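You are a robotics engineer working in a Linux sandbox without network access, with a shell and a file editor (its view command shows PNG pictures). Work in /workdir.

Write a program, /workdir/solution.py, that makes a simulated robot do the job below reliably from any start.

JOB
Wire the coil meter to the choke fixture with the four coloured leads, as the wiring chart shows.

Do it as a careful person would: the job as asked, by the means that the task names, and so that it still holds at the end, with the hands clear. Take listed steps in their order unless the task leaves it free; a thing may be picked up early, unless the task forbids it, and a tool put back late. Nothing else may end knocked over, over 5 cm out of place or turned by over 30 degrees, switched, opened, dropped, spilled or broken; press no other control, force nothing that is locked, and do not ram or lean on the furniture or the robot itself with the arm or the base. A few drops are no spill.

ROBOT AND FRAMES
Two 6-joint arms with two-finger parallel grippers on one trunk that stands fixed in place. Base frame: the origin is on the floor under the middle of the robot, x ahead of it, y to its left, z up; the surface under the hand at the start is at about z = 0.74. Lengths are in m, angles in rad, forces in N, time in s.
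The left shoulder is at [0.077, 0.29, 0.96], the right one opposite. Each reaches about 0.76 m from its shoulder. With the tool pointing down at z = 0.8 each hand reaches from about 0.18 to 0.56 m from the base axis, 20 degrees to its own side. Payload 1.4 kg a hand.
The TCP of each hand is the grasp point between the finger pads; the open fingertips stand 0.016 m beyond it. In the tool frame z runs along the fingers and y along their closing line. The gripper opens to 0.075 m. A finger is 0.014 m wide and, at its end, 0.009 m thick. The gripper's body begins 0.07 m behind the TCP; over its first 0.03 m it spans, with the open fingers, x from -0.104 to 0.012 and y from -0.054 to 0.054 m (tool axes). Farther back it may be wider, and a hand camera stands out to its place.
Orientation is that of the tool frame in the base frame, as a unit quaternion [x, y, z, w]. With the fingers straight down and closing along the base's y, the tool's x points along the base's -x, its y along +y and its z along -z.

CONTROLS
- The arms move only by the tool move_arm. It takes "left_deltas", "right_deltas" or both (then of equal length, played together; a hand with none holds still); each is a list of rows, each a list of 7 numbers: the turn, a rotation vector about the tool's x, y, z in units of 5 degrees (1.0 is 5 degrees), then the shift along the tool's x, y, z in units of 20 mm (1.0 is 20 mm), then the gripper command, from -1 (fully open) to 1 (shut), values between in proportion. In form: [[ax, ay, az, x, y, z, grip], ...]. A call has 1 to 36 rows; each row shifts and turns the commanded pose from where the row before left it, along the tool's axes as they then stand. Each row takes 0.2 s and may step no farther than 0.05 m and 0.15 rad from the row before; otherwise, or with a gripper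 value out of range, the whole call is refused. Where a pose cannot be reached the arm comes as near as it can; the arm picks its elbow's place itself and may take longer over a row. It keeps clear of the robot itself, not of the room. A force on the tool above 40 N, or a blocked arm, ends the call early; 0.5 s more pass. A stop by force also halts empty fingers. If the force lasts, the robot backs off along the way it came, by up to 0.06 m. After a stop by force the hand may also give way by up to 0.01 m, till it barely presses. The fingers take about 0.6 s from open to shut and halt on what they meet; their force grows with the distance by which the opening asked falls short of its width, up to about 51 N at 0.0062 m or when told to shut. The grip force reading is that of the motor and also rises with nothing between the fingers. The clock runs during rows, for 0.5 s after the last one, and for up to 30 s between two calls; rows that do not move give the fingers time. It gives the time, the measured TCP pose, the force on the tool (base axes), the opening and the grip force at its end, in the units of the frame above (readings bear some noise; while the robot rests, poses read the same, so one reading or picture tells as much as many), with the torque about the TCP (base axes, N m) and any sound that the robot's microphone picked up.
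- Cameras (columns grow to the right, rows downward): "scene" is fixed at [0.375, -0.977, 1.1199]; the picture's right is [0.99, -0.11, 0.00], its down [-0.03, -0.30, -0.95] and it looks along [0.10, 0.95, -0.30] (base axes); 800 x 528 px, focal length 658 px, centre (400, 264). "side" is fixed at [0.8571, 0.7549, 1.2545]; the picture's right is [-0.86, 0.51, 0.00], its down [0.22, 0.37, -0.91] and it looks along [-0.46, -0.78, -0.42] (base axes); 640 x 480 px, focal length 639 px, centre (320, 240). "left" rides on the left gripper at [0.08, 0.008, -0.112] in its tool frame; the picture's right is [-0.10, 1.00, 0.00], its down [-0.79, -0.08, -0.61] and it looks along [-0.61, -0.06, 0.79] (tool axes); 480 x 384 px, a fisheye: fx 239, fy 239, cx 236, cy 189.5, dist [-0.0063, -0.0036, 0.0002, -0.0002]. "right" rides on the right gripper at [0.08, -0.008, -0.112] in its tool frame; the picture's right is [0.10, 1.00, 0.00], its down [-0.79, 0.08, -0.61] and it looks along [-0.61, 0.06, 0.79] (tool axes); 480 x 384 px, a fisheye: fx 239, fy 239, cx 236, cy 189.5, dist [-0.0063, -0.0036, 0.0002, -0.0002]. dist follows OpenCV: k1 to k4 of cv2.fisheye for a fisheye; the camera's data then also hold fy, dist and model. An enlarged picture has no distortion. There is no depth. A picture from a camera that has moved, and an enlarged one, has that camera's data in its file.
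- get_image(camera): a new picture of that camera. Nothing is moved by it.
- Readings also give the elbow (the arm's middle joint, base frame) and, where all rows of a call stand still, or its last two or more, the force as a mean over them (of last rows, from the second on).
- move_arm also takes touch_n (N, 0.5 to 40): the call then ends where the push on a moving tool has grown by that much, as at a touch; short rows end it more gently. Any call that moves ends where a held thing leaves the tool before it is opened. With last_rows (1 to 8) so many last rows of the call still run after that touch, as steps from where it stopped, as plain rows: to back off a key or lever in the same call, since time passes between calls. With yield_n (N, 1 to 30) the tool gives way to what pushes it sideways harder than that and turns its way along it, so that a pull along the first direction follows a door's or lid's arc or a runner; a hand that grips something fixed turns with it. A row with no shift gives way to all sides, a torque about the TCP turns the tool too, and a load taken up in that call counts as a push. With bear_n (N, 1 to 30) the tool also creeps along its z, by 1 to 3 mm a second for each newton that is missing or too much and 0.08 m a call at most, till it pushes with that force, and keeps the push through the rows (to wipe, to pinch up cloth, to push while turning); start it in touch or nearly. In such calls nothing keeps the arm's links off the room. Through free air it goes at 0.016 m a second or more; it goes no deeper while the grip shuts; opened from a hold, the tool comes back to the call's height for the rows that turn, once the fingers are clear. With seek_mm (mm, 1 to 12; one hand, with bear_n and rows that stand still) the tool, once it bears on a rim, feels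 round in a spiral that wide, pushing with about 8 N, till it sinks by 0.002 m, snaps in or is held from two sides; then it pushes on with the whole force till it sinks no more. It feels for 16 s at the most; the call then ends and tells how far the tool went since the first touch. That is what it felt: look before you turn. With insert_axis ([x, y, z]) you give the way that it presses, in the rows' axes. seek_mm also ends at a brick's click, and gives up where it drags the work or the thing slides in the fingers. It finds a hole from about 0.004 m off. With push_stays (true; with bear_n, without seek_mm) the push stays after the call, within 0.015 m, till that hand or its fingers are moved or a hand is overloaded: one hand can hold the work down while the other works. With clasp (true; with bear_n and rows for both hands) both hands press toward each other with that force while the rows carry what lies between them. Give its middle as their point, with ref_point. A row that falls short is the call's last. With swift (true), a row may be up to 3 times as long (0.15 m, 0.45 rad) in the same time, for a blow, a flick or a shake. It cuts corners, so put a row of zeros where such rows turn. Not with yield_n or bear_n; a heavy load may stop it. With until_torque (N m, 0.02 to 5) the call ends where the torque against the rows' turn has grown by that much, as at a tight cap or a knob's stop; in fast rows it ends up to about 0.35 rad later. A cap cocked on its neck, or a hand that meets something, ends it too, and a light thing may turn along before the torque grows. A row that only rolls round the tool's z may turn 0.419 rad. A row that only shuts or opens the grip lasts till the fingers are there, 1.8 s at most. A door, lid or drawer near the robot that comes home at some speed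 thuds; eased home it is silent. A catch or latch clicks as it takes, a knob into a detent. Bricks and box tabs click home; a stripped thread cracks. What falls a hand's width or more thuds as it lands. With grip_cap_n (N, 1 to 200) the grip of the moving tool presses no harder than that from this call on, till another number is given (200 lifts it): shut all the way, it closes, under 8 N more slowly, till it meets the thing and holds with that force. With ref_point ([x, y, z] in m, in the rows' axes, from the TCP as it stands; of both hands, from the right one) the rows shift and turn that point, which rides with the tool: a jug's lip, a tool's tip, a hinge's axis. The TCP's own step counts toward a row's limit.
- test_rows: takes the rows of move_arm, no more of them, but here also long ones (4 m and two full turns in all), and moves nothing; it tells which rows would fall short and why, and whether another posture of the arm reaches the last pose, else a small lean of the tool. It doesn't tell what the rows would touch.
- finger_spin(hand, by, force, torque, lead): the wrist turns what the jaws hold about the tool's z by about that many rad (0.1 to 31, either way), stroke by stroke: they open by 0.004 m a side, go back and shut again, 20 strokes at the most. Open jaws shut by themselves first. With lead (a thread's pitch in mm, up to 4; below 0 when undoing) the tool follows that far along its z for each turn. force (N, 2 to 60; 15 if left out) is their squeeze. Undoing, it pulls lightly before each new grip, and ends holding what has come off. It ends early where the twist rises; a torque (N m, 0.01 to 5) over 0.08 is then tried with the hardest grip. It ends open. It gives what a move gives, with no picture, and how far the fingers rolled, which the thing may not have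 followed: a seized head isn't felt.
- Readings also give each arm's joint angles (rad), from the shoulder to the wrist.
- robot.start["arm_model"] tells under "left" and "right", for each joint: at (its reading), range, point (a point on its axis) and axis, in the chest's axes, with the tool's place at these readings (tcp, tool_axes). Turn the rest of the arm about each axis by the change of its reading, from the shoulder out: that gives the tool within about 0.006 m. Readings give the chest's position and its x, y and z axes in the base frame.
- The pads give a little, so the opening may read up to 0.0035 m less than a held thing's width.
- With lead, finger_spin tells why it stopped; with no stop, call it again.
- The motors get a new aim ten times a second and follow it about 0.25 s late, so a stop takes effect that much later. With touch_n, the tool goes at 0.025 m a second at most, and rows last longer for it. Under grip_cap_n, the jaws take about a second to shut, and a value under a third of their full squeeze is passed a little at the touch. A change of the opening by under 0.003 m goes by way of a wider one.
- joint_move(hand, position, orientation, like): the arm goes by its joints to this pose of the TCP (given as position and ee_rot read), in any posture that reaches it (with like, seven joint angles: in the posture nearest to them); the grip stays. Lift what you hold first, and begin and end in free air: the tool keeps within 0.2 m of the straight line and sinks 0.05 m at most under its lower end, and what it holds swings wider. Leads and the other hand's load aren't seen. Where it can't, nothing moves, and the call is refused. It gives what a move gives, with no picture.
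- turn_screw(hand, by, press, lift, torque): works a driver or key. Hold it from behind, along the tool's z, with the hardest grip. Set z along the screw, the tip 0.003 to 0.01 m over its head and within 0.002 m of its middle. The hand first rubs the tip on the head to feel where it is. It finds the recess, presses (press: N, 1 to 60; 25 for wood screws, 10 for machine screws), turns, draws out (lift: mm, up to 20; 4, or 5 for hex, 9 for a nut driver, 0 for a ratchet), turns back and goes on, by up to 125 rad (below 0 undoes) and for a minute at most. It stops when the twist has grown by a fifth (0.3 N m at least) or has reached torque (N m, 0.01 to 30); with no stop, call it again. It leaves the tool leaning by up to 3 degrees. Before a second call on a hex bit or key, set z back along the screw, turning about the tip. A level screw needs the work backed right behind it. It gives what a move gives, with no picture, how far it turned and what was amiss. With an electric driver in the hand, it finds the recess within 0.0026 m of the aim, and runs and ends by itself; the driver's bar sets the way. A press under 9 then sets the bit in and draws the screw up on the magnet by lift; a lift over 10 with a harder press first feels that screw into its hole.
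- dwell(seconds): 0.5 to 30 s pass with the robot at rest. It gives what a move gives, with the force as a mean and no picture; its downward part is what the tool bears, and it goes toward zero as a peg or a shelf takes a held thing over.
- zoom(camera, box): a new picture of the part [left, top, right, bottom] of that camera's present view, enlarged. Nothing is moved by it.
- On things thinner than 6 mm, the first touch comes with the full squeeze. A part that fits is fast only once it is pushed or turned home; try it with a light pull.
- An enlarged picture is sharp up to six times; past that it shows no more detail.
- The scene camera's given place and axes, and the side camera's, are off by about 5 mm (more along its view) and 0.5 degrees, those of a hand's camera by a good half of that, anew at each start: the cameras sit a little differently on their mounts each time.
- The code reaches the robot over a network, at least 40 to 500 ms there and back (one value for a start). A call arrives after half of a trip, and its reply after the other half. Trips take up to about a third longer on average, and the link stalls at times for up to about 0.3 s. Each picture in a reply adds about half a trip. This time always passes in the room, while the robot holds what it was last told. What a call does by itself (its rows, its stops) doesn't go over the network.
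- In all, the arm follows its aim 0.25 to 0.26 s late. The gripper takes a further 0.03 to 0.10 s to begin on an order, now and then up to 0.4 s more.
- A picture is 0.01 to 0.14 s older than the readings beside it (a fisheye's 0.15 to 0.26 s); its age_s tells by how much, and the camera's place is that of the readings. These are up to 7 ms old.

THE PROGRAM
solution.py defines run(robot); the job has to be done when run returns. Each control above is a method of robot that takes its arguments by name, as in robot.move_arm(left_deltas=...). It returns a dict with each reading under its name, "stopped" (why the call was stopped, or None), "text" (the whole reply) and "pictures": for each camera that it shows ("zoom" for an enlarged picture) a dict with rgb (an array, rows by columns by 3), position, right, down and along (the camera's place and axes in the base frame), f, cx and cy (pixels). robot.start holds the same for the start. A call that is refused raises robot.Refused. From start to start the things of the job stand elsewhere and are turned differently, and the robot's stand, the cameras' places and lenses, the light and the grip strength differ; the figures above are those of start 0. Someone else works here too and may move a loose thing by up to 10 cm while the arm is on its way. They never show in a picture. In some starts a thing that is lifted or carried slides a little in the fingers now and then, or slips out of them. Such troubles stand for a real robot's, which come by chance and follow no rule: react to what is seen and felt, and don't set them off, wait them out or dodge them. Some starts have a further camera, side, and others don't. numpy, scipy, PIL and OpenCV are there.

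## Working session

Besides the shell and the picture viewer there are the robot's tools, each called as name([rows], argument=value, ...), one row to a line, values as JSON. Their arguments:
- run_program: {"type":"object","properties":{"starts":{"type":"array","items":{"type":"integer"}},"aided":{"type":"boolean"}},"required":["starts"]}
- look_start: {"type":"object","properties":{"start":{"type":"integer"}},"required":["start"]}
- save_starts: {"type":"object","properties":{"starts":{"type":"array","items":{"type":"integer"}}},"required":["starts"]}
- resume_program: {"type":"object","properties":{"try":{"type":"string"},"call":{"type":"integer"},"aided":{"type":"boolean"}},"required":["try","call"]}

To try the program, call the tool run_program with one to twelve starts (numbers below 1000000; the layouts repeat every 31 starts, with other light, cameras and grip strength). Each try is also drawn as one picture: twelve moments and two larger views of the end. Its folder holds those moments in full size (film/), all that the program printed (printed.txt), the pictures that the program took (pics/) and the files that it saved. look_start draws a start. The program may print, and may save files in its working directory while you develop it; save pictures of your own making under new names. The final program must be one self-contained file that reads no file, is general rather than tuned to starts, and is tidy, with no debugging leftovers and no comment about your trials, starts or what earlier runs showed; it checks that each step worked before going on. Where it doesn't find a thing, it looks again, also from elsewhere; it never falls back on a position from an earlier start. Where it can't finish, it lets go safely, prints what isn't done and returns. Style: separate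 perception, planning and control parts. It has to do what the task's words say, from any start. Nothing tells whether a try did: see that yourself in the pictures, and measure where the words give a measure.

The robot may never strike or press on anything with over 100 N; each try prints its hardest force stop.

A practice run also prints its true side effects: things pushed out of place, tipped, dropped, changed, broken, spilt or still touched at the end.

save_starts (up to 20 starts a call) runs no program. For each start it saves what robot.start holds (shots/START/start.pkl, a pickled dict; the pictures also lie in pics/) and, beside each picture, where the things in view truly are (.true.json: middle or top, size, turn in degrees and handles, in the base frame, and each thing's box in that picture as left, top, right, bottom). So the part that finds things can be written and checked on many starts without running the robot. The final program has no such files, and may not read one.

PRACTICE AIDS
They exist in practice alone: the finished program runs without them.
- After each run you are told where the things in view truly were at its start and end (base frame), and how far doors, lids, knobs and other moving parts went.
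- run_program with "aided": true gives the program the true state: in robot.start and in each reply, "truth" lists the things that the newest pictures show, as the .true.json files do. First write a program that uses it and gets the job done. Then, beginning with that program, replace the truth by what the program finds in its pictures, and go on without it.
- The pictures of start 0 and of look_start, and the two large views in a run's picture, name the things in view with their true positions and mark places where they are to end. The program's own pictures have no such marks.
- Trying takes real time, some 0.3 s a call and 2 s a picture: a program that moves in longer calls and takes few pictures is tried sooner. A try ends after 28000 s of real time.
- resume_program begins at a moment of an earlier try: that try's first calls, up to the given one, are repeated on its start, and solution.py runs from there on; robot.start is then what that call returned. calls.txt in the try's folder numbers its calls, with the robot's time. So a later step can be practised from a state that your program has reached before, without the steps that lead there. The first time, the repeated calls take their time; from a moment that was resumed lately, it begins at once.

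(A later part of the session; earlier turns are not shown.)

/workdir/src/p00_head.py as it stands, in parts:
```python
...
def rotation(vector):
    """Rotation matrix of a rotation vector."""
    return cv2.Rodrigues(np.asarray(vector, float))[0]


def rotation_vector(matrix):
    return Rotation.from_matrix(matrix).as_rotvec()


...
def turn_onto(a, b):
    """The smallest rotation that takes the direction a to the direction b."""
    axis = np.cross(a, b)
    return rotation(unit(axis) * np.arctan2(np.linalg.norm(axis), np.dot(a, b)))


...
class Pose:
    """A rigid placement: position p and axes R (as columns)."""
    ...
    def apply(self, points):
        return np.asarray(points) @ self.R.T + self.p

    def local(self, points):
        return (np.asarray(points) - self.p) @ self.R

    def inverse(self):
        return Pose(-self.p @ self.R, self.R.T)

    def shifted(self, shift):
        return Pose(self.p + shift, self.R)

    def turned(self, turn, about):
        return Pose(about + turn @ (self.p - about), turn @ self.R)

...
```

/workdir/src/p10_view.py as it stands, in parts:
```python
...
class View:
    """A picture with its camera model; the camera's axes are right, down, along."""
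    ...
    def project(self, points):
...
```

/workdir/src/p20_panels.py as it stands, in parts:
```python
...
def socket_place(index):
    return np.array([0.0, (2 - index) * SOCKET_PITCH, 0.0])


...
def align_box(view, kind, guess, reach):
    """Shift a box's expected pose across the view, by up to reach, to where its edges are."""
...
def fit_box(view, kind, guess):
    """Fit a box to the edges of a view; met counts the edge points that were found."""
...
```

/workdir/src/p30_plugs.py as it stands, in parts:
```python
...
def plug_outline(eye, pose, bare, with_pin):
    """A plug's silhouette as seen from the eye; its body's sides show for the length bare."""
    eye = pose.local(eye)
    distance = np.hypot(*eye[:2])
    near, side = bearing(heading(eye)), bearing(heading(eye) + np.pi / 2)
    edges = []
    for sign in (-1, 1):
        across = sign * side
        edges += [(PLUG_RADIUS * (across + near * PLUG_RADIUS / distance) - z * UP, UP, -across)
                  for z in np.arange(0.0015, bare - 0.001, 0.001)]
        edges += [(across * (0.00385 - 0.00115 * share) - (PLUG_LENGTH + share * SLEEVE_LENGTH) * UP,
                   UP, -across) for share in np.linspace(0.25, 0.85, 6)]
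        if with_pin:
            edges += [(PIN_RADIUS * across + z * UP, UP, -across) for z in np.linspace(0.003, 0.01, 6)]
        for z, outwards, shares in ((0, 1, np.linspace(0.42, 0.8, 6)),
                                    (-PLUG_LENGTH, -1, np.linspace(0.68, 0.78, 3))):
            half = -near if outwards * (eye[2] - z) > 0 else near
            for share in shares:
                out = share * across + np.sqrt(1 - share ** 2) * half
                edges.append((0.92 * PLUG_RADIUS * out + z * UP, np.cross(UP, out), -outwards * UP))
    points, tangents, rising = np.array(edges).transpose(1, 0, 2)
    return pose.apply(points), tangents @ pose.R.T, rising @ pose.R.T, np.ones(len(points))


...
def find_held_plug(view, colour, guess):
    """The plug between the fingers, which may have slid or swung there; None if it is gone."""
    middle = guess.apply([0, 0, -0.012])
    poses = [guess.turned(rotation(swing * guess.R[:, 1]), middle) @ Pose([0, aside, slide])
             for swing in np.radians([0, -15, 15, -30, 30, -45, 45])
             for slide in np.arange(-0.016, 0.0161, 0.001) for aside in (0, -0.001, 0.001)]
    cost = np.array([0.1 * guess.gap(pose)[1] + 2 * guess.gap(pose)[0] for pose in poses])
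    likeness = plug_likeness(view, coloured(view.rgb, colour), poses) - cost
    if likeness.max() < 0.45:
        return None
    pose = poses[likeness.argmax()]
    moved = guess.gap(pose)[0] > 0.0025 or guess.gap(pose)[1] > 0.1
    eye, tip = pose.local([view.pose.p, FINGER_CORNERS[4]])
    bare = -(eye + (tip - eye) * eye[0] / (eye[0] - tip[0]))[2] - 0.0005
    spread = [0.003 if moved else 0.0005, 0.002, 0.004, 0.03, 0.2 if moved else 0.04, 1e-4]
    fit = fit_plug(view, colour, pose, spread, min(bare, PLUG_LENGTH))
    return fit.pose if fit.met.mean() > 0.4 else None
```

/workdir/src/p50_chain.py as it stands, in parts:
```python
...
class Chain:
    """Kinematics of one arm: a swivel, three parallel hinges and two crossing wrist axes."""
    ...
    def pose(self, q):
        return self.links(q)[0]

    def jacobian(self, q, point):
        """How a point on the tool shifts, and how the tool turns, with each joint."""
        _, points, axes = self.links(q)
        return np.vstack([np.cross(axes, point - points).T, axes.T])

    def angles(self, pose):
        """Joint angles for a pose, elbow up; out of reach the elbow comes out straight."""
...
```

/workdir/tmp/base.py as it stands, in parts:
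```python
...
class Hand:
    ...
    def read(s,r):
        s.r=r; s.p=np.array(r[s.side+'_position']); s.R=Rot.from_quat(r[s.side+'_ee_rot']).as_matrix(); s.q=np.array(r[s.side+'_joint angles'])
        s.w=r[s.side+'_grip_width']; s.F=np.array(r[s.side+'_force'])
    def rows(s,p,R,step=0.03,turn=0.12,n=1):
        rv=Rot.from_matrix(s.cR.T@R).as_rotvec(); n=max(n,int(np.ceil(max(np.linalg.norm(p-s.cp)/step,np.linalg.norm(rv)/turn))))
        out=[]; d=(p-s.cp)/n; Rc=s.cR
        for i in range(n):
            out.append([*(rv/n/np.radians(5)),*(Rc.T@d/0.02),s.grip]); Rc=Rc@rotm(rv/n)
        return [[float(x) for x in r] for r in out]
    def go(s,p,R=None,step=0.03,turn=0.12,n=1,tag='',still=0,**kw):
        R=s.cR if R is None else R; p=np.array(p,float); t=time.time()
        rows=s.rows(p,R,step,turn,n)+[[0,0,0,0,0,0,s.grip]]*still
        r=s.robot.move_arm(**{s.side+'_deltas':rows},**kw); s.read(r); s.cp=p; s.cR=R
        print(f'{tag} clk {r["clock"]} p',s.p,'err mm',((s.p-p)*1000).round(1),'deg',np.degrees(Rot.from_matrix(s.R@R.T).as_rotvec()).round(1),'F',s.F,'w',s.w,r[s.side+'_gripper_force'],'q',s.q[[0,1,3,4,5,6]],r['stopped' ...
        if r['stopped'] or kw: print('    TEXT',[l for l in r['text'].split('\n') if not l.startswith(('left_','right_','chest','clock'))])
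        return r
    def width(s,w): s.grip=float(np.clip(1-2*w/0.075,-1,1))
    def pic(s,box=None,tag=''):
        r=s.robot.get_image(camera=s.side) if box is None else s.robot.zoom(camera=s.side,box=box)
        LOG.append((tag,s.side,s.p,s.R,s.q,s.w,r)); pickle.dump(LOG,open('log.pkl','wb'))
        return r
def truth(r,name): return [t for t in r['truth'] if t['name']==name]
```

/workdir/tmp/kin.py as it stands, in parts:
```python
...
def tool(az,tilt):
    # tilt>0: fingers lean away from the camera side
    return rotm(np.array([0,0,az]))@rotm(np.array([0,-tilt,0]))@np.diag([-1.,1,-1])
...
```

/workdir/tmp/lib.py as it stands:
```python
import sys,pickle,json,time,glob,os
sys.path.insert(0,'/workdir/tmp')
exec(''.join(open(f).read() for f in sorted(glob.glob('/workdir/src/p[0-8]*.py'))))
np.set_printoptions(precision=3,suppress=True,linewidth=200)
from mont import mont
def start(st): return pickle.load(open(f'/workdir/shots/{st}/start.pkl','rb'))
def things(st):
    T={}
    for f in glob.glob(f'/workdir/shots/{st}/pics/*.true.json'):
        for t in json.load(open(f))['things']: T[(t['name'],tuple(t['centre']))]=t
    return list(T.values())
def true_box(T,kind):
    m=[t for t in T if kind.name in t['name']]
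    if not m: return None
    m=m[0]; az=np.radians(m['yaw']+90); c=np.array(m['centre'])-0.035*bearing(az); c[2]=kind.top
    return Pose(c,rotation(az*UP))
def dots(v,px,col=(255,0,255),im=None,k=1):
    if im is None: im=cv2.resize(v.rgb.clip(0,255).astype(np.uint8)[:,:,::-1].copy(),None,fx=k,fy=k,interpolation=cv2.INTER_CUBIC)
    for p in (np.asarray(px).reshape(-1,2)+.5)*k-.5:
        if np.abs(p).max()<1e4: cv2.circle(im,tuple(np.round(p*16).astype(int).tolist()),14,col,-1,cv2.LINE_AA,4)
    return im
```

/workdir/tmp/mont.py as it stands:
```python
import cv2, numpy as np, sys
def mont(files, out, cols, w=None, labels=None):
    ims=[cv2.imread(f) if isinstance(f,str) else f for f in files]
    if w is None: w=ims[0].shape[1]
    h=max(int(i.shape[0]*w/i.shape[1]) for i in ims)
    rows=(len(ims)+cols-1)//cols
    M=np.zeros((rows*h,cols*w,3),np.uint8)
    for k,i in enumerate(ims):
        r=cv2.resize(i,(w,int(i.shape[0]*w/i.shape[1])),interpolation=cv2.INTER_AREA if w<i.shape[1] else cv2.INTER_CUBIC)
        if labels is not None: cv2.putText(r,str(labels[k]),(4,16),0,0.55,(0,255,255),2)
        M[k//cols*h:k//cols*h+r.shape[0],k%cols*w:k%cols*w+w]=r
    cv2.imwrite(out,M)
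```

```bash
cd /workdir; cat > solution.py <<'EOF'
import sys; sys.path.insert(0,'/workdir/tmp')
from base import *
from lib import *
K=np.array([80,80,80,10,10,10.])
def run(robot):
    sys.stdout=open('log.txt','w')
    T=robot.start; H=Hand(robot,'left'); H.grip=1.0
    d=start(2); C=Chain(d['arm_model']['left'],Pose(d['chest position'],np.array(d['chest axes']).T))
    M=Pose(d['left_position'],Rotation.from_quat(d['left_ee_rot']).as_matrix()).inverse()@View(d['pictures']['left']).pose; M.p=np.array([80.9,7.8,-111.3])/1000
    H.cp=np.array([0.395,0.1285,0.833]); H.cR=tool(0,np.radians(60))
    a=np.radians(60); z=np.array([np.sin(a),0,np.cos(a)]); x=np.array([np.cos(a),0,-np.sin(a)])
    tb=true_box(things(2),METER)
    S={'plug':Pose(np.array([-0.0067,0,0.0148])+0.0063*x+0.019*z,np.column_stack([x,np.cross(z,x),z])),'box':Pose(tb.p+[-.0015,-.005,-.0015],rotation(np.radians([-5.1,-.3,3.1]))@tb.R)}
    def now(): return Pose(H.p,H.R)
    def look(tag):
        r=H.pic([136,15,336,215],tag=tag); v=View(r['pictures']['zoom']); v.pose=M
        h=find_held_plug(v,'blue',S['plug']) if H.w<0.02 else None
        if h is not None: S['plug']=h
        v.pose=now()@M; b=fit_box(v,METER,align_box(v,METER,S['box'],0.01))
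        if b.met>120: S['box']=b.pose
        P=S['box'].inverse()@now()@S['plug']
        print('LOOK',tag,b.met,h is not None,'box',(S['box'].p*1000).round(1),'tip',((P.apply([0,0,PIN_LENGTH])-socket_place(3))*1000).round(2),'axis',np.degrees(P.R[:2,2]).round(1),[(t['centre'],t['tilt']) for t in truth(r,'blue plug') if t['centre'][2]>0.77],flush=True)
    def aim(height):
        P=now()@S['plug']; down=-S['box'].R[:,2]
        G=now().turned(turn_onto(P.R[:,2],down),P.p)
        return G.shifted(S['box'].apply(socket_place(3)+[0,0,height+PIN_LENGTH])-P.p)
    def send(qc,tag,n=1):
        c=C.pose(qc); q0=C.angles(now()); rows=H.rows(c.p,c.R,n=n)+[[0,0,0,0,0,0,H.grip]]
        r=robot.move_arm(left_deltas=rows); H.read(r); H.cp,H.cR=c.p,c.R
        q=C.angles(now()); print(tag,'moved',((q-q0)*1000).round(0),'lag',((qc-q)*1000).round(0),'F',H.F,r['stopped'] or '',flush=True)
    def cmd(): return C.angles(Pose(H.cp,H.cR))
    q0=cmd()+[0,-0.04,-0.02,0,0,0]; pat=np.array([1,1,-1,1,1,1])
    for k in (0,30,-30,30,25,20,15,10,5,0,5,10,15,20): send(q0+k*1e-3*pat,f'step {k}')
    LAG=np.array([4,5,4,6,6,4])*1e-3; S['sign']=pat*1.0
    def settle(G,tag):
        e=C.angles(G)-C.angles(now()); go=np.abs(e)>0.0012; sg=np.where(go,np.sign(e),S['sign'])
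        send(cmd()+e*go+LAG*(sg-S['sign']),tag); S['sign']=sg
        print('   left',(((now()@S['plug']).apply([0,0,PIN_LENGTH])-(G@S['plug']).apply([0,0,PIN_LENGTH]))*1000).round(1))
    look('start')
    for h in (0.008,0.004,0.002,0.002):
        settle(aim(h),'align'); look('align')
    bias=cmd()-C.angles(now())-LAG*S['sign']; G0=aim(0.0); down=-S['box'].R[:,2]
    sg=np.sign(C.angles(G0.shifted(0.01*down))-C.angles(G0))
    def press(depth,F,tag):
        G=G0.shifted(depth*down); q=C.angles(G)
        send(q+bias+LAG*sg+C.jacobian(q,(G@S['plug']).p)[:3].T@F/K,tag,n=3)
        P=G0@S['plug']; print('     moved',((now()@S['plug']).apply([0,0,PIN_LENGTH])-P.apply([0,0,PIN_LENGTH]))*1000,np.degrees(rotation_vector(H.R@G0.R.T)).round(1))
    for depth,f in ((0.003,0),(0.006,1.5),(0.01,3),(0.0135,5),(0.0135,8),(0.0135,12)):
        press(depth,f*down,f'press {f}'); look(f'press {f}')
    sg=sg*0
    for F in ([0,0,0],[0,0,3],[0,0,5],[0,0,0]):
        press(0.0135,np.array(F,float),f'push {F}')
    look('pulled')
    H.width(0.03); H.go(H.cp,tag='open',still=1)
    H.go(H.cp-0.04*H.cR[:,2],tag='back')
    look('back')
    robot.get_image(camera='side')
EOF
```

```text
(no output)
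```

resume_program(try="004_start2", call=28, aided=true)

```text
start 2: the program ran to its end; ended at 76 s after 44 calls; force stops 0; side effects: none; picture: runs/008_start2/film.png
truly, at the start (base frame, m): red lead middle [0.395, -0.214, 0.743]; red plug middle [0.262, -0.137, 0.746], turned -95.0 degrees; red plug middle [0.258, -0.181, 0.746], turned -95.0 degrees; yellow lead middle [0.459, 0.512, 0.743]; yellow plug middle [0.306, 0.493, 0.746], turned -75.0 degrees; yellow plug middle [0.318, 0.45, 0.746], turned -75.0 degrees; blue lead middle [0.415, 0.35, 0.743]; blue plug middle [0.262, 0.367, 0.746], turned -88.0 degrees; blue plug middle [0.263, 0.323, 0.746], turned -88.0 degrees; green lead middle [0.489, -0.43, 0.743]; green plug middle [0.345, -0.374, 0.746], turned -103.0 degrees; green plug middle [0.335, -0.417, 0.746], turned -103.0 degrees; choke fixture middle [0.395, -0.07, 0.771], turned -91.0 degrees; coil meter middle [0.438, 0.165, 0.794], turned -90.0 degrees
truly, at the end (base frame, m): red lead middle [0.395, -0.214, 0.743]; red plug middle [0.262, -0.137, 0.746], turned -95.0 degrees; red plug middle [0.258, -0.181, 0.746], turned -95.0 degrees; yellow lead middle [0.459, 0.512, 0.743]; yellow plug middle [0.306, 0.493, 0.746], turned -75.0 degrees; yellow plug middle [0.318, 0.45, 0.746], turned -75.0 degrees; blue lead middle [0.436, 0.268, 0.766]; blue plug middle [0.407, 0.116, 0.795], turned -61.0 degrees; blue plug middle [0.262, 0.317, 0.747], turned -110.0 degrees; green lead middle [0.489, -0.43, 0.743]; green plug middle [0.345, -0.374, 0.746], turned -103.0 degrees; green plug middle [0.335, -0.417, 0.746], turned -103.0 degrees; coil meter middle [0.438, 0.165, 0.794], turned -90.0 degrees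; choke fixture middle [0.395, -0.07, 0.771], turned -91.0 degrees; wiring chart middle [0.698, -0.148, 0.873], turned -78.0 degrees
```

```bash
cd /workdir; grep -v TEXT runs/008_start2/log.txt | sed 's/ q \[.*\]//' | cut -c1-200
```

```text
step 0 moved [ -0. -28. -15.  -2.  -2.  -0.] lag [ -2. -20.   3.  -2.  -7.  -4.] F [ 0.4 -0.7  1. ] 
step 30 moved [ 27.  19. -23.  15.  23.  20.] lag [ 1. -9. -4. 13. -0.  6.] F [-1.2  0.9  0.4] 
step -30 moved [-52. -53.  47. -38. -51. -48.] lag [ -6. -16.   9.  -9.  -9.  -6.] F [ 0.  -1.7 -0.8] 
step 30 moved [ 53.  53. -46.  37.  54.  46.] lag [ 1. -9. -5. 13. -3.  9.] F [-1.2  1.4  0.2] 
step 25 moved [-2. -2. -4.  8. -3.  0.] lag [ -2. -12.   4.   1.  -5.   3.] F [-0.2  0.5 -0.1] 
step 20 moved [-2.  1.  1. -5.  1.  1.] lag [ -5. -18.   8.   0. -11.  -2.] F [-0.2  0.  -0.7] 
step 15 moved [-5. -3.  3. -2. -6. -3.] lag [ -5. -20.  10.  -2. -11.  -5.] F [ 1.  -0.5 -0.9] 
step 10 moved [-5. -7.  4.  1. -6. -3.] lag [ -5. -18.  12.  -8. -10.  -7.] F [ 0.1 -1.3  0.2] 
step 5 moved [ -7.  -8.   6.  -6.  -9. -11.] lag [ -4. -15.  10.  -7.  -6.  -0.] F [ 0.6 -1.9 -1. ] 
step 0 moved [-2. -3.  1.  1. -1.  1.] lag [ -7. -18.  14. -13. -10.  -6.] F [ 0.9 -1.1 -0.2] 
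step 5 moved [ 1. -0.  1. -1. -1.  1.] lag [ -3. -12.   9.  -7.  -5.  -2.] F [-0.1 -0.7 -0.4] 
step 10 moved [ 2.  1.  1. -5.  0. -1.] lag [-0. -9.  2.  3.  0.  3.] F [-0.2  0.9 -0.2] 
step 15 moved [ 2.  3. -1.  1.  1.  3.] lag [ 2. -6. -2.  7.  4.  6.] F [ 0.  -0.2  0.3] 
step 20 moved [ 7.  6. -9. 11. 10.  9.] lag [ 1. -7.  2.  1. -1.  2.] F [-0.8  0.4  0. ] 
LOOK start 207 True box [401.1 156.5 785.2] tip [10.75 -7.89 24.26] axis [-0.6  4.7] [([0.417, 0.118, 0.838], 4)]
align moved [ -20.   42.  113. -196.  -47.   41.] lag [ -7.  -5.   9. -13. -11.   2.] F [-0.1  0.   0.5] 
   left [-0.2  0.   0.1]
LOOK align 217 True box [401.3 160.  786.2] tip [-0.72 -3.39  6.27] axis [0.8 0.1] [([0.405, 0.125, 0.821], 2)]
align moved [-16.   5.   3.   4. -16.  -3.] lag [ -7.  -9.   6.   2. -15.  -5.] F [0. 0. 0.] 
   left [-0.8  1.4 -1.4]
LOOK align 220 True box [401.6 160.8 786.4] tip [-1.13  0.93  2.62] axis [-0.   0.2] [([0.405, 0.129, 0.817], 1)]
align moved [ -3.   6.  -6. -12.  -8.   5.] lag [ -6.  -8.   1.  -2. -10.  -0.] F [-0.4  0.9  1.2] 
   left [ 2.  -2.3  2.2]
LOOK align 211 True box [401.6 160.1 786.3] tip [ 1.82 -1.98  3.99] axis [ 0.2 -0.5] [([0.408, 0.126, 0.818], 2)]
align moved [ 5.  6.  7. -6.  8. -9.] lag [ -2. -11.   5.   4.  -2.  -3.] F [ 0.9 -1.  -1.1] 
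   left [-0.9  0.3 -0.7]
LOOK align 207 True box [401.  158.9 786.6] tip [-0.13  1.51  1.19] axis [ 0.3 -0.4] [([0.406, 0.13, 0.815], 1)]
press 0 moved [  2.  12.  -1. -12.   6.   1.] lag [ 1. -4. -5. 18. -3.  6.] F [-0.4  1.4  0.7] 
     moved [ 0.287  1.262 -0.622] [-0.3 -0.5  0.2]
LOOK press 0 199 True box [400.9 159.2 786.3] tip [ 0.48  0.77 -0.11] axis [ 1.8 -0.8] [([0.407, 0.129, 0.814], 2)]
press 1.5 moved [ 4. 11. -6. -7.  7.  1.] lag [ -1.   8.   6.  34. -19.   5.] F [-1.   1.7  3.5] 
     moved [ 1.742 -0.081 -1.276] [-0.3 -0.8  0.4]
LOOK press 1.5 192 True box [400.6 158.9 785.7] tip [ 2.39 -0.35 -0.15] axis [ 3.5 -0.9] [([0.408, 0.128, 0.814], 2)]
press 3 moved [  5.  18.   1. -30.   9.   0.] lag [ -4.  18.  10.  67. -35.   5.] F [-3.3  2.7  9.3] 
     moved [ 3.042 -1.373 -2.236] [-0.5 -1.4  0.5]
LOOK press 3 176 True box [400.3 158.5 784.9] tip [ 4.14 -1.22 -0.39] axis [ 4.5 -1.1] [([0.41, 0.127, 0.814], 3)]
press 5 moved [  4.  17.  -1. -25.  14.  -0.] lag [ -6.  29.  16. 106. -59.   6.] F [-4.3  1.8 10. ] 
     moved [ 4.846 -1.472 -3.107] [-0.5 -2.1  1. ]
LOOK press 5 174 True box [400.8 158.8 783.9] tip [ 5.49 -1.6  -0.49] axis [ 4.  -0.7] [([0.411, 0.126, 0.814], 3)]
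press 8 moved [-4.  1.  2. -1. -6. -5.] lag [ -1.  41.  24. 157. -70.  11.] F [-3.4  1.8 13. ] 
     moved [ 4.753 -0.644 -3.848] [-0.4 -1.9  0.8]
LOOK press 8 176 True box [400.5 159.8 783.4] tip [ 5.65 -1.69 -0.62] axis [ 3.6 -0.6] [([0.411, 0.126, 0.814], 3)]
press 12 moved [ 1.  2.  2.  2. -0.  1.] lag [  0.  56.  34. 222. -92.  11.] F [-1.7  1.3 14.7] 
     moved [ 3.501 -0.163 -5.408] [-0.2 -1.7  0.7]
LOOK press 12 169 True box [398.9 160.4 782.2] tip [ 5.88 -1.85 -0.78] axis [ 3.1 -0.8] [([0.411, 0.126, 0.814], 3)]
push [0, 0, 0] moved [-2. -5. -8.  1.  5.  4.] lag [ -6.   4.   2.  29. -35.   2.] F [-2.6  0.9  3. ] 
     moved [ 7.408 -1.293 -1.255] [-0.7 -2.3  1.2]
push [0, 0, 3] moved [ -2.  -0.  -9. -10. -12.   1.] lag [ -4.  -9.   2. -13. -11.   2.] F [-0.5 -0.8 -1.1] 
     moved [11.581 -6.503  2.837] [-1.8 -3.   0.8]
push [0, 0, 5] moved [ -0.  -4.  -5. -39.   0.  -0.] lag [ -4. -14.   0. -10.  -3.   3.] F [-0.8 -0.5 -1.1] 
     moved [ 19.039 -12.286  13.123] [-3.5 -5.1  0.8]
push [0, 0, 0] moved [ -3.   5.   8.  49. -17.  -2.] lag [-1.  4.  9. 29. -6.  3.] F [-0.7 -0.3  3.2] 
     moved [ 8.582 -6.188 -0.972] [-1.5 -2.   0.1]
LOOK pulled 160 True box [401.3 160.4 785.4] tip [ 7.94 -8.13 -0.24] axis [ 3.5 -1.7] [([0.414, 0.12, 0.814], 3)]
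open clk 73.7 p [0.399 0.121 0.821] err mm [ 5.4 -3.6  7. ] deg [-0.7 -1.5  0.4] F [-0.5 -0.9  1.1] w 0.0296 0.0 None 4.5s
back clk 74.8 p [0.361 0.125 0.831] err mm [ 3.3 -1.9 -2. ] deg [-0.  -0.2  0.2] F [ 2.2  0.1 -0.8] w 0.0296 0.1 None 1.7s
LOOK back 212 False box [400.6 160.  786.5] tip [-30.86  -1.17   6.9 ] axis [ 1.7 -0.5] [([0.407, 0.116, 0.795], 90)]
```

```bash
cd /workdir; sed -i 's/^PLUG_RADIUS, PLUG_LENGTH, SLEEVE_LENGTH = .*/PLUG_RADIUS, PLUG_LENGTH, SLEEVE_LENGTH = 0.0065, 0.03, 0.01/; s/^PIN_RADIUS, PIN_LENGTH = .*/PIN_RADIUS, PIN_LENGTH = 0.00185, 0.014/; s/(0.00385 - 0.00115 \* share)/(0.004 - 0.0012 * share)/' src/p30_plugs.py
(cd tmp; sed -i 's/+0.0063\*x+0.019\*z/+0.002*x+0.019*z/' t8.py; python t8.py | tail -21)
python - <<'EOF'
s=open('/workdir/solution.py').read()
s=s.replace("+0.0063*x+0.019*z","+0.002*x+0.0195*z")
s=s.replace("    for k in (0,30,-30,30,25,20,15,10,5,0,5,10,15,20): send(q0+k*1e-3*pat,f'step {k}')\n","    send(q0+0.02*pat,'step')\n")
s=s.replace("LAG=np.array([4,5,4,6,6,4])*1e-3","LAG=np.array([2,3,3,4,3,3])*1e-3")
s=s.replace("if h is not None: S['plug']=h","if h is not None: S['plug']=S['plug']@Pose(S['plug'].local(h.p)*[0,1,1])")
s=s.replace("look(f'press {f}')","look(f'press {f}')\n        if f==0: c=Cam(d['pictures']['side']); uv=c.project(np.array([0.403,0.129,0.80])); robot.zoom(camera='side',box=[int(uv[0]-50),int(uv[1]-40),int(uv[0]+50),int(uv[1]+40)])")
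open('/workdir/solution.py','w').write(s)
EOF
```

```text
004_start2 above 1.0 1 [248.1 369.1 746.5] [247.3 369.8 748.5] -174.7 1.0 0.10
004_start2 low 0.95 2 [249.8 365.4 746.5] [248.2 365.5 747.8] -173.6 0.88 0.11
004_start2 touch 0.96 1 [249.7 364.7 746.5] [248.  365.5 748. ] -173.5 0.83 0.11
004_start2 closed 914 [-0.24  0.38  0.53] [ 0.6 -0.1  0. ] free [-1.23  0.28  0.36] [ 0.7 -2.7 -0. ] 0.92 0.34
004_start2 lifted 914 [-0.43  0.22  0.56] [0.  1.8 0. ] free [-1.96  0.07  0.38] [-0.1 -1.3 -0. ] 0.84 0.30
004_start2 hover 392 [0.18 0.53 1.18] [ 0.6 -1.2  0. ] free [3.09 0.29 1.36] [0.7 3.9 0. ] 0.71 0.31
004_start2 hover2 392 [0.15 0.09 0.9 ] [-0.6 -0.6  0. ] free [1.94 0.17 0.74] [-1.4  7.3 -0. ] 0.89 0.30
004_start2 hover2 1086 [ 0.06 -0.31  0.6 ] [ 0.2  0.7 -0. ] free [ 0.77 -0.32  0.49] [-0.3  5.7  0. ] 0.89 0.35
004_start21 above 1.0 2 [277.4 321.4 746.5] [277.4 320.5 747.3] -178.6 1.0 0.15
004_start21 low 1.0 4 [277.9 324.  746.5] [278.6 323.  747.2] -178.6 0.94 0.11
004_start21 touch 1.0 2 [277.9 325.2 746.5] [278.7 324.4 747.1] -178.6 0.88 0.09
004_start21 closed 914 [-0.7   0.71 -1.15] [-1.   1.2  0. ] free [-2.99  0.33 -1.09] [-1.   0.7  0. ] 1.0 0.33
004_start21 lifted 914 [-1.16  0.19 -1.05] [-1.1  3.8 -0. ] free [-2.23  0.03 -1.09] [-0.9  4.7 -0. ] 1.0 0.41
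004_start21 hover 392 [-0.14  0.61 -0.58] [-0.9  1.2  0. ] free [-0.1   0.54 -0.43] [-1.1  3.6 -0. ] 0.95 0.37
004_start21 hover2 392 [-0.21 -0.13 -0.96] [ 0.2  2.  -0. ] free [-0.87 -0.15 -1.38] [-0.2  7.6  0. ] 0.92 0.37
004_start21 hover2 1086 [-0.45  0.24 -1.24] [-0.2  2.7 -0. ] free [-1.13  0.19 -1.54] [-0.4  5.8  0. ] 0.87 0.37
006_start2 start 646 [ 0.23 -0.2   0.67] [ 0.3  0.4 -0. ] free [ 1.77 -0.22  0.41] [-0.2  7.3  0. ] 0.89 0.34
006_start2 tilt 646 [ 0.48 -0.07  0.73] [ 0.1 -0.8  0. ] free [4.98 0.08 0.64] [-0.1  4.9  0. ] 0.84 0.38
006_start2 align 646 [0.59 0.53 0.78] [ 0.3 -0.6  0. ] free [5.15 0.66 0.71] [-0.3  4.4  0. ] 0.79 0.36
006_start2 seek 646 [-0.03  0.1   0.78] [ 0.1  1.1 -0. ] free [1.57 0.05 0.51] [-0.4  6.6  0. ] 0.89 0.33
006_start2 rest 646 [-0.1   0.12  0.76] [ 0.1  1.1 -0. ] free [1.56 0.07 0.47] [-0.4  6.8  0. ] 0.89 0.35
```

resume_program(try="004_start2", call=28, aided=true)

```text
start 2: the program ran to its end; ended at 60 s after 32 calls; force stops 0; side effects: none; picture: runs/009_start2/film.png
truly, at the start (base frame, m): red lead middle [0.395, -0.214, 0.743]; red plug middle [0.262, -0.137, 0.746], turned -95.0 degrees; red plug middle [0.258, -0.181, 0.746], turned -95.0 degrees; yellow lead middle [0.459, 0.512, 0.743]; yellow plug middle [0.306, 0.493, 0.746], turned -75.0 degrees; yellow plug middle [0.318, 0.45, 0.746], turned -75.0 degrees; blue lead middle [0.415, 0.35, 0.743]; blue plug middle [0.262, 0.367, 0.746], turned -88.0 degrees; blue plug middle [0.263, 0.323, 0.746], turned -88.0 degrees; green lead middle [0.489, -0.43, 0.743]; green plug middle [0.345, -0.374, 0.746], turned -103.0 degrees; green plug middle [0.335, -0.417, 0.746], turned -103.0 degrees; choke fixture middle [0.395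, -0.07, 0.771], turned -91.0 degrees; coil meter middle [0.438, 0.165, 0.794], turned -90.0 degrees
truly, at the end (base frame, m): red lead middle [0.395, -0.214, 0.743]; red plug middle [0.262, -0.137, 0.746], turned -95.0 degrees; red plug middle [0.258, -0.181, 0.746], turned -95.0 degrees; yellow lead middle [0.459, 0.512, 0.743]; yellow plug middle [0.306, 0.493, 0.746], turned -75.0 degrees; yellow plug middle [0.318, 0.45, 0.746], turned -75.0 degrees; blue lead middle [0.43, 0.248, 0.783]; blue plug middle [0.403, 0.129, 0.805], turned -82.0 degrees; blue plug middle [0.263, 0.319, 0.747], turned -108.0 degrees; green lead middle [0.489, -0.43, 0.743]; green plug middle [0.345, -0.374, 0.746], turned -103.0 degrees; green plug middle [0.335, -0.417, 0.746], turned -103.0 degrees; coil meter middle [0.437, 0.165, 0.794], turned -90.0 degrees; choke fixture middle [0.395, -0.07, 0.771], turned -91.0 degrees; wiring chart middle [0.698, -0.148, 0.873], turned -78.0 degrees
```

```bash
cd /workdir; grep -v TEXT runs/009_start2/log.txt | sed 's/ q \[.*\]//' | cut -c1-200
```

```text
step moved [ 17. -12. -34.  22.  14.  19.] lag [  1. -17.   2.  -6.  -2.  -3.] F [ 0.4  0.4 -0.7] 
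LOOK start 221 True box [400.9 156.7 785.8] tip [13.8  -6.78 18.27] axis [1.3 3.9] [([0.414, 0.12, 0.833], 5)]
align moved [-16. -15.  85. -91. -51.  39.] lag [ -6. -18.   9.  -2. -12.   6.] F [-0.4 -0.7  0.5] 
   left [ 2.5 -2.   4.1]
LOOK align 238 True box [401.3 159.8 786.2] tip [ 1.53 -5.42 11.68] axis [ 1.1 -0.2] [([0.402, 0.123, 0.826], 1)]
align moved [-16.  13.  10.  -6. -23.   1.] lag [ -6.  -6.   8.  -8. -10.  -3.] F [ 0.1 -0.3  0.6] 
   left [-0.5 -0.3  0.9]
LOOK align 255 True box [401.5 160.  786.3] tip [-0.68 -0.48  4.38] axis [-0.1 -0.3] [([0.4, 0.128, 0.819], 2)]
align moved [ -5.  17.   8. -32.  -3.  -8.] lag [-1. -8.  0.  7.  3.  0.] F [0.9 0.  0.2] 
   left [ 0.1  1.3 -0.5]
LOOK align 239 True box [401.8 160.8 786.4] tip [-0.1   0.63  1.5 ] axis [ 0.1 -0.2] [([0.4, 0.129, 0.816], 2)]
align moved [  6.   0. -15.  27.   8.   1.] lag [  0. -17.   3.   2.  -2.  -0.] F [-0.5  0.8 -1. ] 
   left [ 0.  -0.4 -0.9]
LOOK align 252 True box [401.2 159.1 786.4] tip [0.76 1.37 1.  ] axis [-0.3  0.4] [([0.401, 0.13, 0.816], 2)]
press 0 moved [  6.  20.   9. -42.   5.   8.] lag [ 0. -8.  7. -0. -3.  4.] F [0.5 0.2 1. ] 
     moved [ 0.904 -0.72  -1.228] [-0.3 -0.4  0.1]
LOOK press 0 219 True box [400.8 159.1 786.1] tip [ 1.29 -0.73 -0.93] axis [ 0.3 -0.3] [([0.402, 0.128, 0.814], 1)]
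press 1.5 moved [  1.  11.   2. -16.   7.   3.] lag [  0.   4.  11.  24. -19.   2.] F [0.8 0.7 2.9] 
     moved [ 1.606 -0.273 -2.449] [-0.4 -0.6  0.5]
LOOK press 1.5 206 True box [400.6 159.2 785.9] tip [ 2.31 -0.4  -1.88] axis [ 0.8 -0.5] [([0.402, 0.128, 0.813], 1)]
press 3 moved [  2.  25.  -0. -26.   7.  -0.] lag [  0.   7.  17.  52. -34.   2.] F [0.2 0.6 5.2] 
     moved [ 2.333 -0.126 -6.507] [-0.2 -0.8  0.7]
LOOK press 3 186 True box [400.4 159.  785.6] tip [ 3.32  0.32 -5.51] axis [ 1.  -0.3] [([0.403, 0.129, 0.809], 1)]
press 5 moved [ -1.  18.   3. -22.  -4.  -1.] lag [  3.  16.  20.  88. -41.   4.] F [0.8 1.6 6.4] 
     moved [  1.867  -0.094 -10.429] [-0.3 -0.7  0.5]
LOOK press 5 182 True box [400.1 159.3 784.9] tip [ 3.33  0.25 -8.68] axis [ 1.  -0.3] [([0.403, 0.129, 0.806], 1)]
press 8 moved [ 2.  4. -4.  7.  2.  1.] lag [  2.  25.  32. 130. -60.   3.] F [-0.2  0.9  7.5] 
     moved [  1.307  -0.236 -11.807] [-0.  -0.5  0.5]
LOOK press 8 186 True box [399.7 159.1 784.2] tip [ 3.19  0.29 -9.27] axis [ 0.9 -0.2] [([0.403, 0.129, 0.805], 1)]
press 12 moved [ -4.   2.   0.   6. -10.  -3.] lag [  7.  40.  44. 189. -74.   6.] F [ 1.   0.5 10.5] 
     moved [  0.048   0.49  -14.054] [0.1 0.1 0.2]
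LOOK press 12 191 False box [398.6 159.9 783. ] tip [  3.16   0.31 -10.08] axis [ 0.7 -0.3] [([0.403, 0.129, 0.805], 1)]
push [0, 0, 0] moved [ 1. -4. -1. -8. 11.  2.] lag [ -0. -11.   6.   5. -18.   1.] F [-0.5  1.5 -0.1] 
     moved [  2.77    0.248 -10.438] [-0.2 -0.7  0.8]
push [0, 0, 3] moved [-4. -2. -0. -1. -2. -3.] lag [  3. -23.  -4. -46.  -2.   5.] F [ 2.4 -0.9 -2.5] 
     moved [ 3.731  0.951 -9.713] [-0.1 -0.8  0.8]
push [0, 0, 5] moved [ 3. -1.  1. -3.  2.  1.] lag [  0. -31. -12. -78.   5.   5.] F [ 0.9  0.7 -4.7] 
     moved [ 3.628 -0.023 -9.067] [-0.2 -1.   0.7]
push [0, 0, 0] moved [-1.  1.  0.  4. -2.  2.] lag [  1.  -9.   5.   6. -15.   1.] F [ 1.1  0.1 -0.3] 
     moved [  2.87    0.172 -10.133] [-0.3 -0.7  0.7]
LOOK pulled 184 True box [400.9 159.6 786.5] tip [  3.31   0.38 -10.03] axis [ 0.7 -0.2] [([0.403, 0.129, 0.805], 1)]
open clk 58.2 p [0.39  0.126 0.814] err mm [ 0.9  1.4 -1.8] deg [0.3 0.2 0.4] F [ 0.8 -1.  -0.7] w 0.0301 0.1 None 3.3s
back clk 59.3 p [0.357 0.125 0.833] err mm [ 2.7 -1.8 -2.2] deg [-0.1  0.1  0.2] F [ 2.  -0.7 -1.7] w 0.0301 0.1 None 1.3s
LOOK back 235 False box [400.7 160.1 786.5] tip [-31.38  -1.81   7.45] axis [ 0.2 -0.7] [([0.403, 0.129, 0.805], 1)]
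```

```bash
cd /workdir; sed -i 's/FINGER_CORNERS\[4\]\])/FINGER_CORNERS[3]])/' src/p30_plugs.py; tail -22 runs/009_start2/calls.txt | tr '\n' ';'; python -c "
import sys; sys.path.insert(0,'tmp')
from mont import mont
import glob
f=sorted(glob.glob('runs/009_start2/pics/*.png'))
f=[f[i] for i in (5,6,8,9,10,11,13,14)]
mont(f,'tmp/b.png',4,480,[x.split('/')[-1] for x in f])
"
```

```text
39 36.8 s move_arm;40 36.9 s zoom;41 37.9 s zoom;42 39.5 s move_arm;43 39.7 s zoom;44 41.9 s move_arm;45 42.1 s zoom;46 44.3 s move_arm;47 44.5 s zoom;48 46.9 s move_arm;49 47.0 s zoom;50 49.1 s move_arm;51 49.3 s zoom;52 51.7 s move_arm;53 53.2 s move_arm;54 54.7 s move_arm;55 56.1 s move_arm;56 56.4 s zoom;57 58.2 s move_arm;58 59.3 s move_arm;59 59.5 s zoom;60 60.1 s get_image;
```

View /workdir/tmp/b.png

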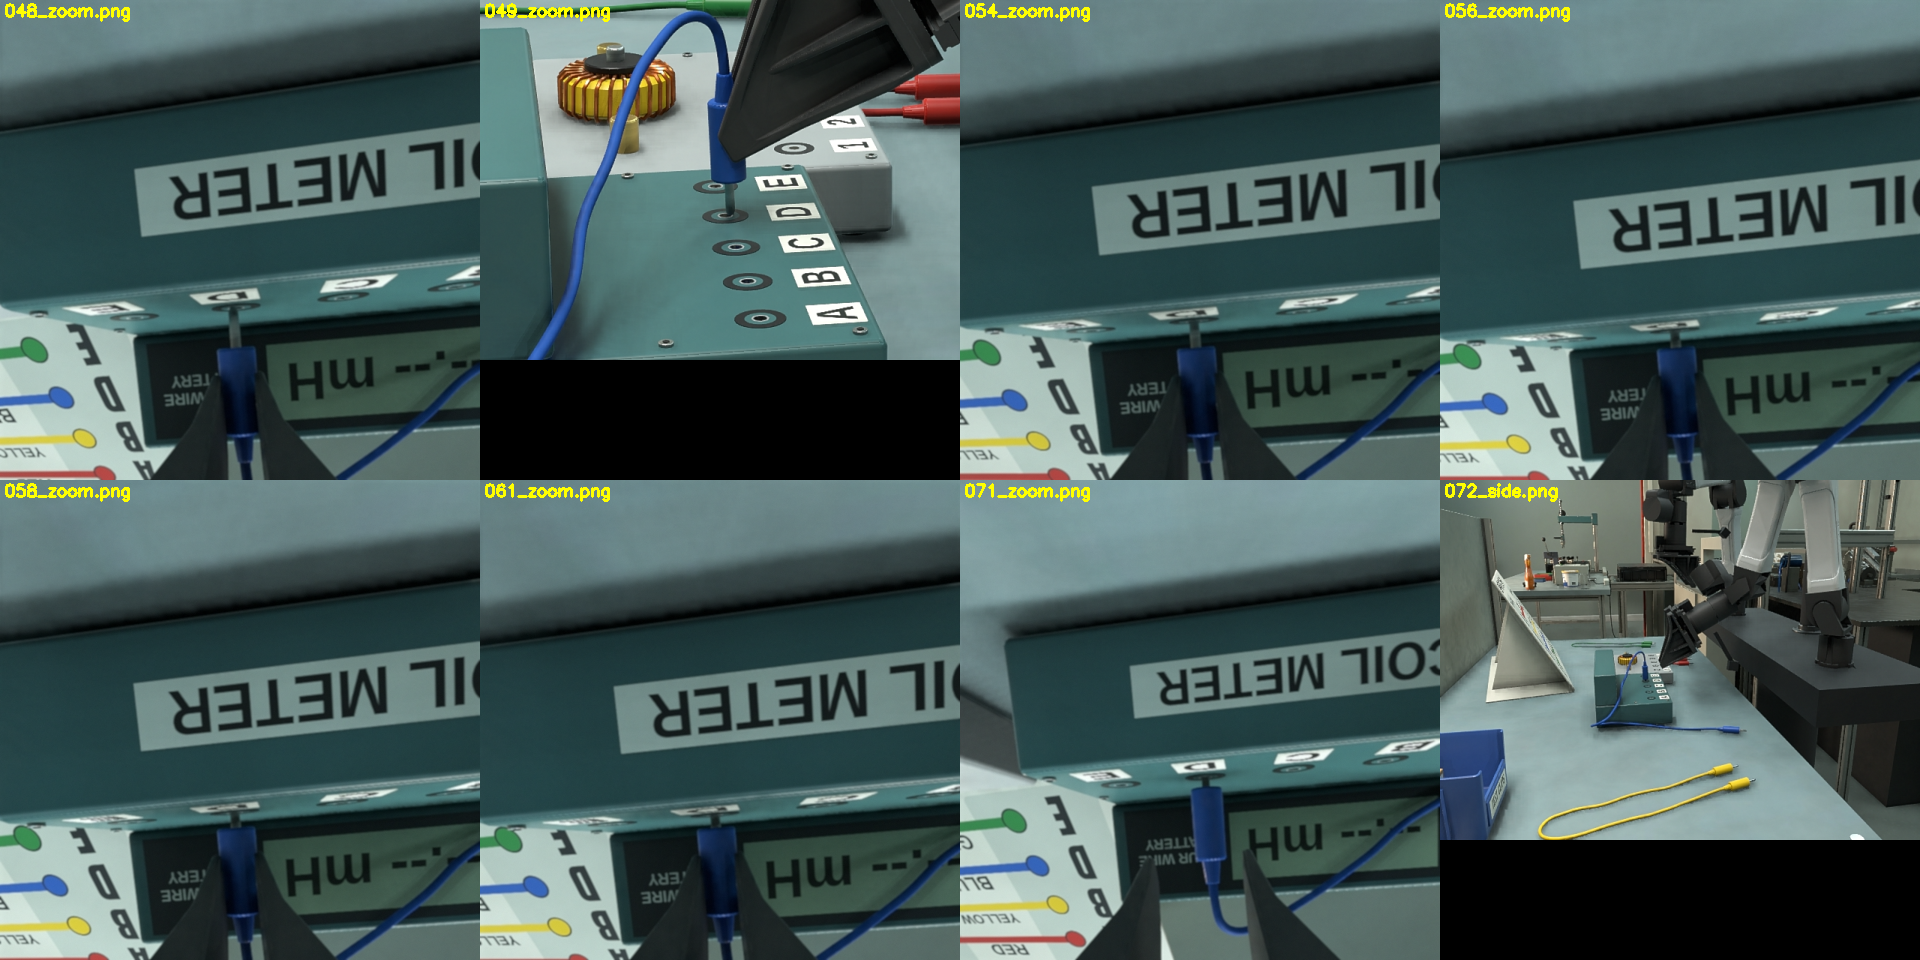

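```bash
cd /workdir; cp solution.py tmp/exp9.py; cat > solution.py <<'EOF'
import sys; sys.path.insert(0,'/workdir/tmp')
from base import *
from lib import *
K=np.array([80,80,80,10,10,10.])
def run(robot):
    T=robot.start; H=Hand(robot,'left'); H.grip=1.0
    d=start(2); C=Chain(d['arm_model']['left'],Pose(d['chest position'],np.array(d['chest axes']).T))
    def now(): return Pose(H.p,H.R)
    q0=C.angles(now()); qc=q0+np.array([7,40,44,189,-74,6])*1e-3; c=C.pose(qc); H.cp,H.cR=c.p,c.R
    J=C.jacobian(q0,H.p+[0.012,0,-0.02])[:3]; down=rotation(np.radians([-5.1,-.3,3.1]))@-UP
    def send(qc,tag,n=2):
        c=C.pose(qc); rows=H.rows(c.p,c.R,n=n)+[[0,0,0,0,0,0,H.grip]]
        r=robot.move_arm(left_deltas=rows); H.read(r); H.cp,H.cR=c.p,c.R
        z=robot.zoom(camera='left',box=[186,90,286,190])
        print(tag,H.p,'F',H.F,r['stopped'] or '',[l for l in r['text'].split('\n') if not l.startswith(('left','right','chest','clock'))],[(t['centre'],t['tilt']) for t in truth(z,'blue plug') if t['centre'][2]>0.77],flush=True)
    for f in (4,8,12,17,0,-12,-20,-24,-28): send(qc+J.T@(f*down)/K,f'press {12+f}')
EOF
```

```text
(no output)
```

resume_program(try="009_start2", call=50, aided=true)

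```text
start 2: the program ran to its end; ended at 63 s after 18 calls; force stops 0; side effects: cm blue lead a is still touched; picture: runs/010_start2/film.png
truly, at the start (base frame, m): red lead middle [0.395, -0.214, 0.743]; red plug middle [0.262, -0.137, 0.746], turned -95.0 degrees; red plug middle [0.258, -0.181, 0.746], turned -95.0 degrees; yellow lead middle [0.459, 0.512, 0.743]; yellow plug middle [0.306, 0.493, 0.746], turned -75.0 degrees; yellow plug middle [0.318, 0.45, 0.746], turned -75.0 degrees; blue lead middle [0.415, 0.35, 0.743]; blue plug middle [0.262, 0.367, 0.746], turned -88.0 degrees; blue plug middle [0.263, 0.323, 0.746], turned -88.0 degrees; green lead middle [0.489, -0.43, 0.743]; green plug middle [0.345, -0.374, 0.746], turned -103.0 degrees; green plug middle [0.335, -0.417, 0.746], turned -103.0 degrees; choke fixture middle [0.395, -0.07, 0.771], turned -91.0 degrees; coil meter middle [0.438, 0.165, 0.794], turned -90.0 degrees
truly, at the end (base frame, m): red lead middle [0.395, -0.214, 0.743]; red plug middle [0.262, -0.137, 0.746], turned -95.0 degrees; red plug middle [0.258, -0.181, 0.746], turned -95.0 degrees; yellow lead middle [0.459, 0.512, 0.743]; yellow plug middle [0.306, 0.493, 0.746], turned -75.0 degrees; yellow plug middle [0.318, 0.45, 0.746], turned -75.0 degrees; blue lead middle [0.424, 0.239, 0.869]; blue plug middle [0.464, 0.105, 0.971], turned -83.0 degrees; blue plug middle [0.259, 0.309, 0.747], turned 71.0 degrees; green lead middle [0.489, -0.43, 0.743]; green plug middle [0.345, -0.374, 0.746], turned -103.0 degrees; green plug middle [0.335, -0.417, 0.746], turned -103.0 degrees; coil meter middle [0.437, 0.165, 0.794], turned -90.0 degrees; choke fixture middle [0.395, -0.07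, 0.771], turned -91.0 degrees; wiring chart middle [0.698, -0.148, 0.873], turned -78.0 degrees
press 16 [0.385 0.128 0.806] F [ 2.4  1.5 13.4]  ['heard: snap'] [([0.403, 0.129, 0.8], 1)]
press 20 [0.384 0.128 0.805] F [ 2.8  0.  12.4]  [] [([0.403, 0.129, 0.8], 1)]
press 24 [0.385 0.128 0.805] F [ 2.7  0.4 13.5]  [] [([0.403, 0.129, 0.8], 1)]
press 29 [0.385 0.128 0.805] F [ 3.1  0.7 12.3]  [] [([0.403, 0.129, 0.8], 1)]
press 12 [0.388 0.126 0.811] F [ 5.1 -1.3 -5.1]  [] [([0.403, 0.129, 0.8], 1)]
press 0 [0.406 0.116 0.852] F [ 0.3 -0.8 -2.2]  ['heard: pop'] [([0.431, 0.11, 0.857], 12)]
press -8 [0.435 0.105 0.926] F [-2.1  0.3  1.4]  [] [([0.453, 0.105, 0.92], 25)]
press -12 [0.441 0.104 0.95 ] F [-1.   1.2  0.1]  [] [([0.458, 0.103, 0.945], 30)]
press -16 [0.446 0.104 0.975] F [ 0.5  0.9 -0.5]  [] [([0.464, 0.105, 0.971], 35)]
```

```bash
cd /workdir; python - <<'EOF'
s=open('/workdir/solution.py').read()
a=s.index("        z=robot.zoom")
s=s[:a]+'''        q=C.angles(now())
        print(tag,'cmd',c.p,'q',qc.round(2),'lag',((qc-q)*1000).round(),'F',H.F,r['left_torque'],[l for l in r['text'].split('\\n') if ': [' not in l and not l.startswith(('clock','left_gr','right_gr'))],flush=True)
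    for f in (2,4,6,8,12): 
        if f==12:
            c=C.pose(qc+J.T@(f*down)/K); print(robot.test_rows(left_deltas=H.rows(c.p,c.R,n=2))['text'][-400:])
        send(qc+J.T@(f*down)/K,f'press {12+f}')
    # within one call
    c=C.pose(qc+J.T@(22*down)/K); rows=H.rows(c.p,c.R,n=4)+[[0,0,0,0,0,0,H.grip]]*3
    r=robot.move_arm(left_deltas=rows); print(r['left_force'],r['left_position'],r['stopped'])
'''
open('/workdir/solution.py','w').write(s)
EOF
```

```text
(no output)
```

resume_program(try="009_start2", call=50, aided=true)

```text
start 2: the program ran to its end; ended at 56 s after 7 calls; force stops 0; side effects: cm blue lead a is still touched; picture: runs/011_start2/film.png
truly, at the start (base frame, m): red lead middle [0.395, -0.214, 0.743]; red plug middle [0.262, -0.137, 0.746], turned -95.0 degrees; red plug middle [0.258, -0.181, 0.746], turned -95.0 degrees; yellow lead middle [0.459, 0.512, 0.743]; yellow plug middle [0.306, 0.493, 0.746], turned -75.0 degrees; yellow plug middle [0.318, 0.45, 0.746], turned -75.0 degrees; blue lead middle [0.415, 0.35, 0.743]; blue plug middle [0.262, 0.367, 0.746], turned -88.0 degrees; blue plug middle [0.263, 0.323, 0.746], turned -88.0 degrees; green lead middle [0.489, -0.43, 0.743]; green plug middle [0.345, -0.374, 0.746], turned -103.0 degrees; green plug middle [0.335, -0.417, 0.746], turned -103.0 degrees; choke fixture middle [0.395, -0.07, 0.771], turned -91.0 degrees; coil meter middle [0.438, 0.165, 0.794], turned -90.0 degrees
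truly, at the end (base frame, m): red lead middle [0.395, -0.214, 0.743]; red plug middle [0.262, -0.137, 0.746], turned -95.0 degrees; red plug middle [0.258, -0.181, 0.746], turned -95.0 degrees; yellow lead middle [0.459, 0.512, 0.743]; yellow plug middle [0.306, 0.493, 0.746], turned -75.0 degrees; yellow plug middle [0.318, 0.45, 0.746], turned -75.0 degrees; blue lead middle [0.43, 0.248, 0.781]; blue plug middle [0.403, 0.129, 0.8], turned -91.0 degrees; blue plug middle [0.263, 0.319, 0.747], turned -108.0 degrees; green lead middle [0.489, -0.43, 0.743]; green plug middle [0.345, -0.374, 0.746], turned -103.0 degrees; green plug middle [0.335, -0.417, 0.746], turned -103.0 degrees; coil meter middle [0.437, 0.165, 0.794], turned -90.0 degrees; choke fixture middle [0.395, -0.07, 0.771], turned -91.0 degrees; wiring chart middle [0.698, -0.148, 0.873], turned -78.0 degrees
press 14 cmd [0.324 0.156 0.752] q [ 0.68  0.39  2.71 -0.58  2.02  0.46] lag [ 10.  34.  55. 220. -80.   7.] F [4.5 0.2 7.9] [0.01, -0.29, 0.0] ['heard: snap']
press 16 cmd [0.314 0.162 0.745] q [ 0.68  0.39  2.71 -0.55  2.01  0.46] lag [ 13.  42.  58. 247. -86.   8.] F [ 2.4 -0.3 11.7] [0.04, -0.32, 0.04] []
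press 18 cmd [0.304 0.167 0.738] q [ 0.68  0.4   2.72 -0.52  2.    0.46] lag [ 13.  50.  62. 281. -98.   8.] F [ 2.9  1.3 12.3] [0.02, -0.28, 0.0] ["left hand out of reach, approached as far as the arm can: row 2 (row 2: the arm would meet the robot's body; short by 0.007 m and 0.017 rad)"]
press 20 cmd [0.294 0.173 0.732] q [ 0.69  0.41  2.72 -0.48  1.99  0.46] lag [  14.   58.   68.  312. -110.    9.] F [ 2.1  1.2 12.8] [0.01, -0.3, 0.05] ["left hand out of reach, approached as far as the arm can: row 1 (row 1: the arm would meet the robot's body; short by 0.007 m and 0.017 rad)"]
left hand would fall short: row 1, 2 (row 1: the arm would meet the robot's body; short by 0.013 m and 0.052 rad; no clear posture reaches the last pose from here; it does with the tool turned by [-0.209, 0.035, -0.157] rad about the base axes)
press 24 cmd [0.273 0.184 0.722] q [ 0.69  0.43  2.74 -0.42  1.96  0.46] lag [  16.   75.   80.  376. -134.    9.] F [ 2.5  0.  13.2] [0.02, -0.27, 0.01] ["left hand out of reach, approached as far as the arm can: row 1 (row 1: the arm would meet the robot's body; short by 0.013 m and 0.052 rad)"]
[2.2, 0.6, 12.7] [0.3846, 0.1279, 0.8047] None
```

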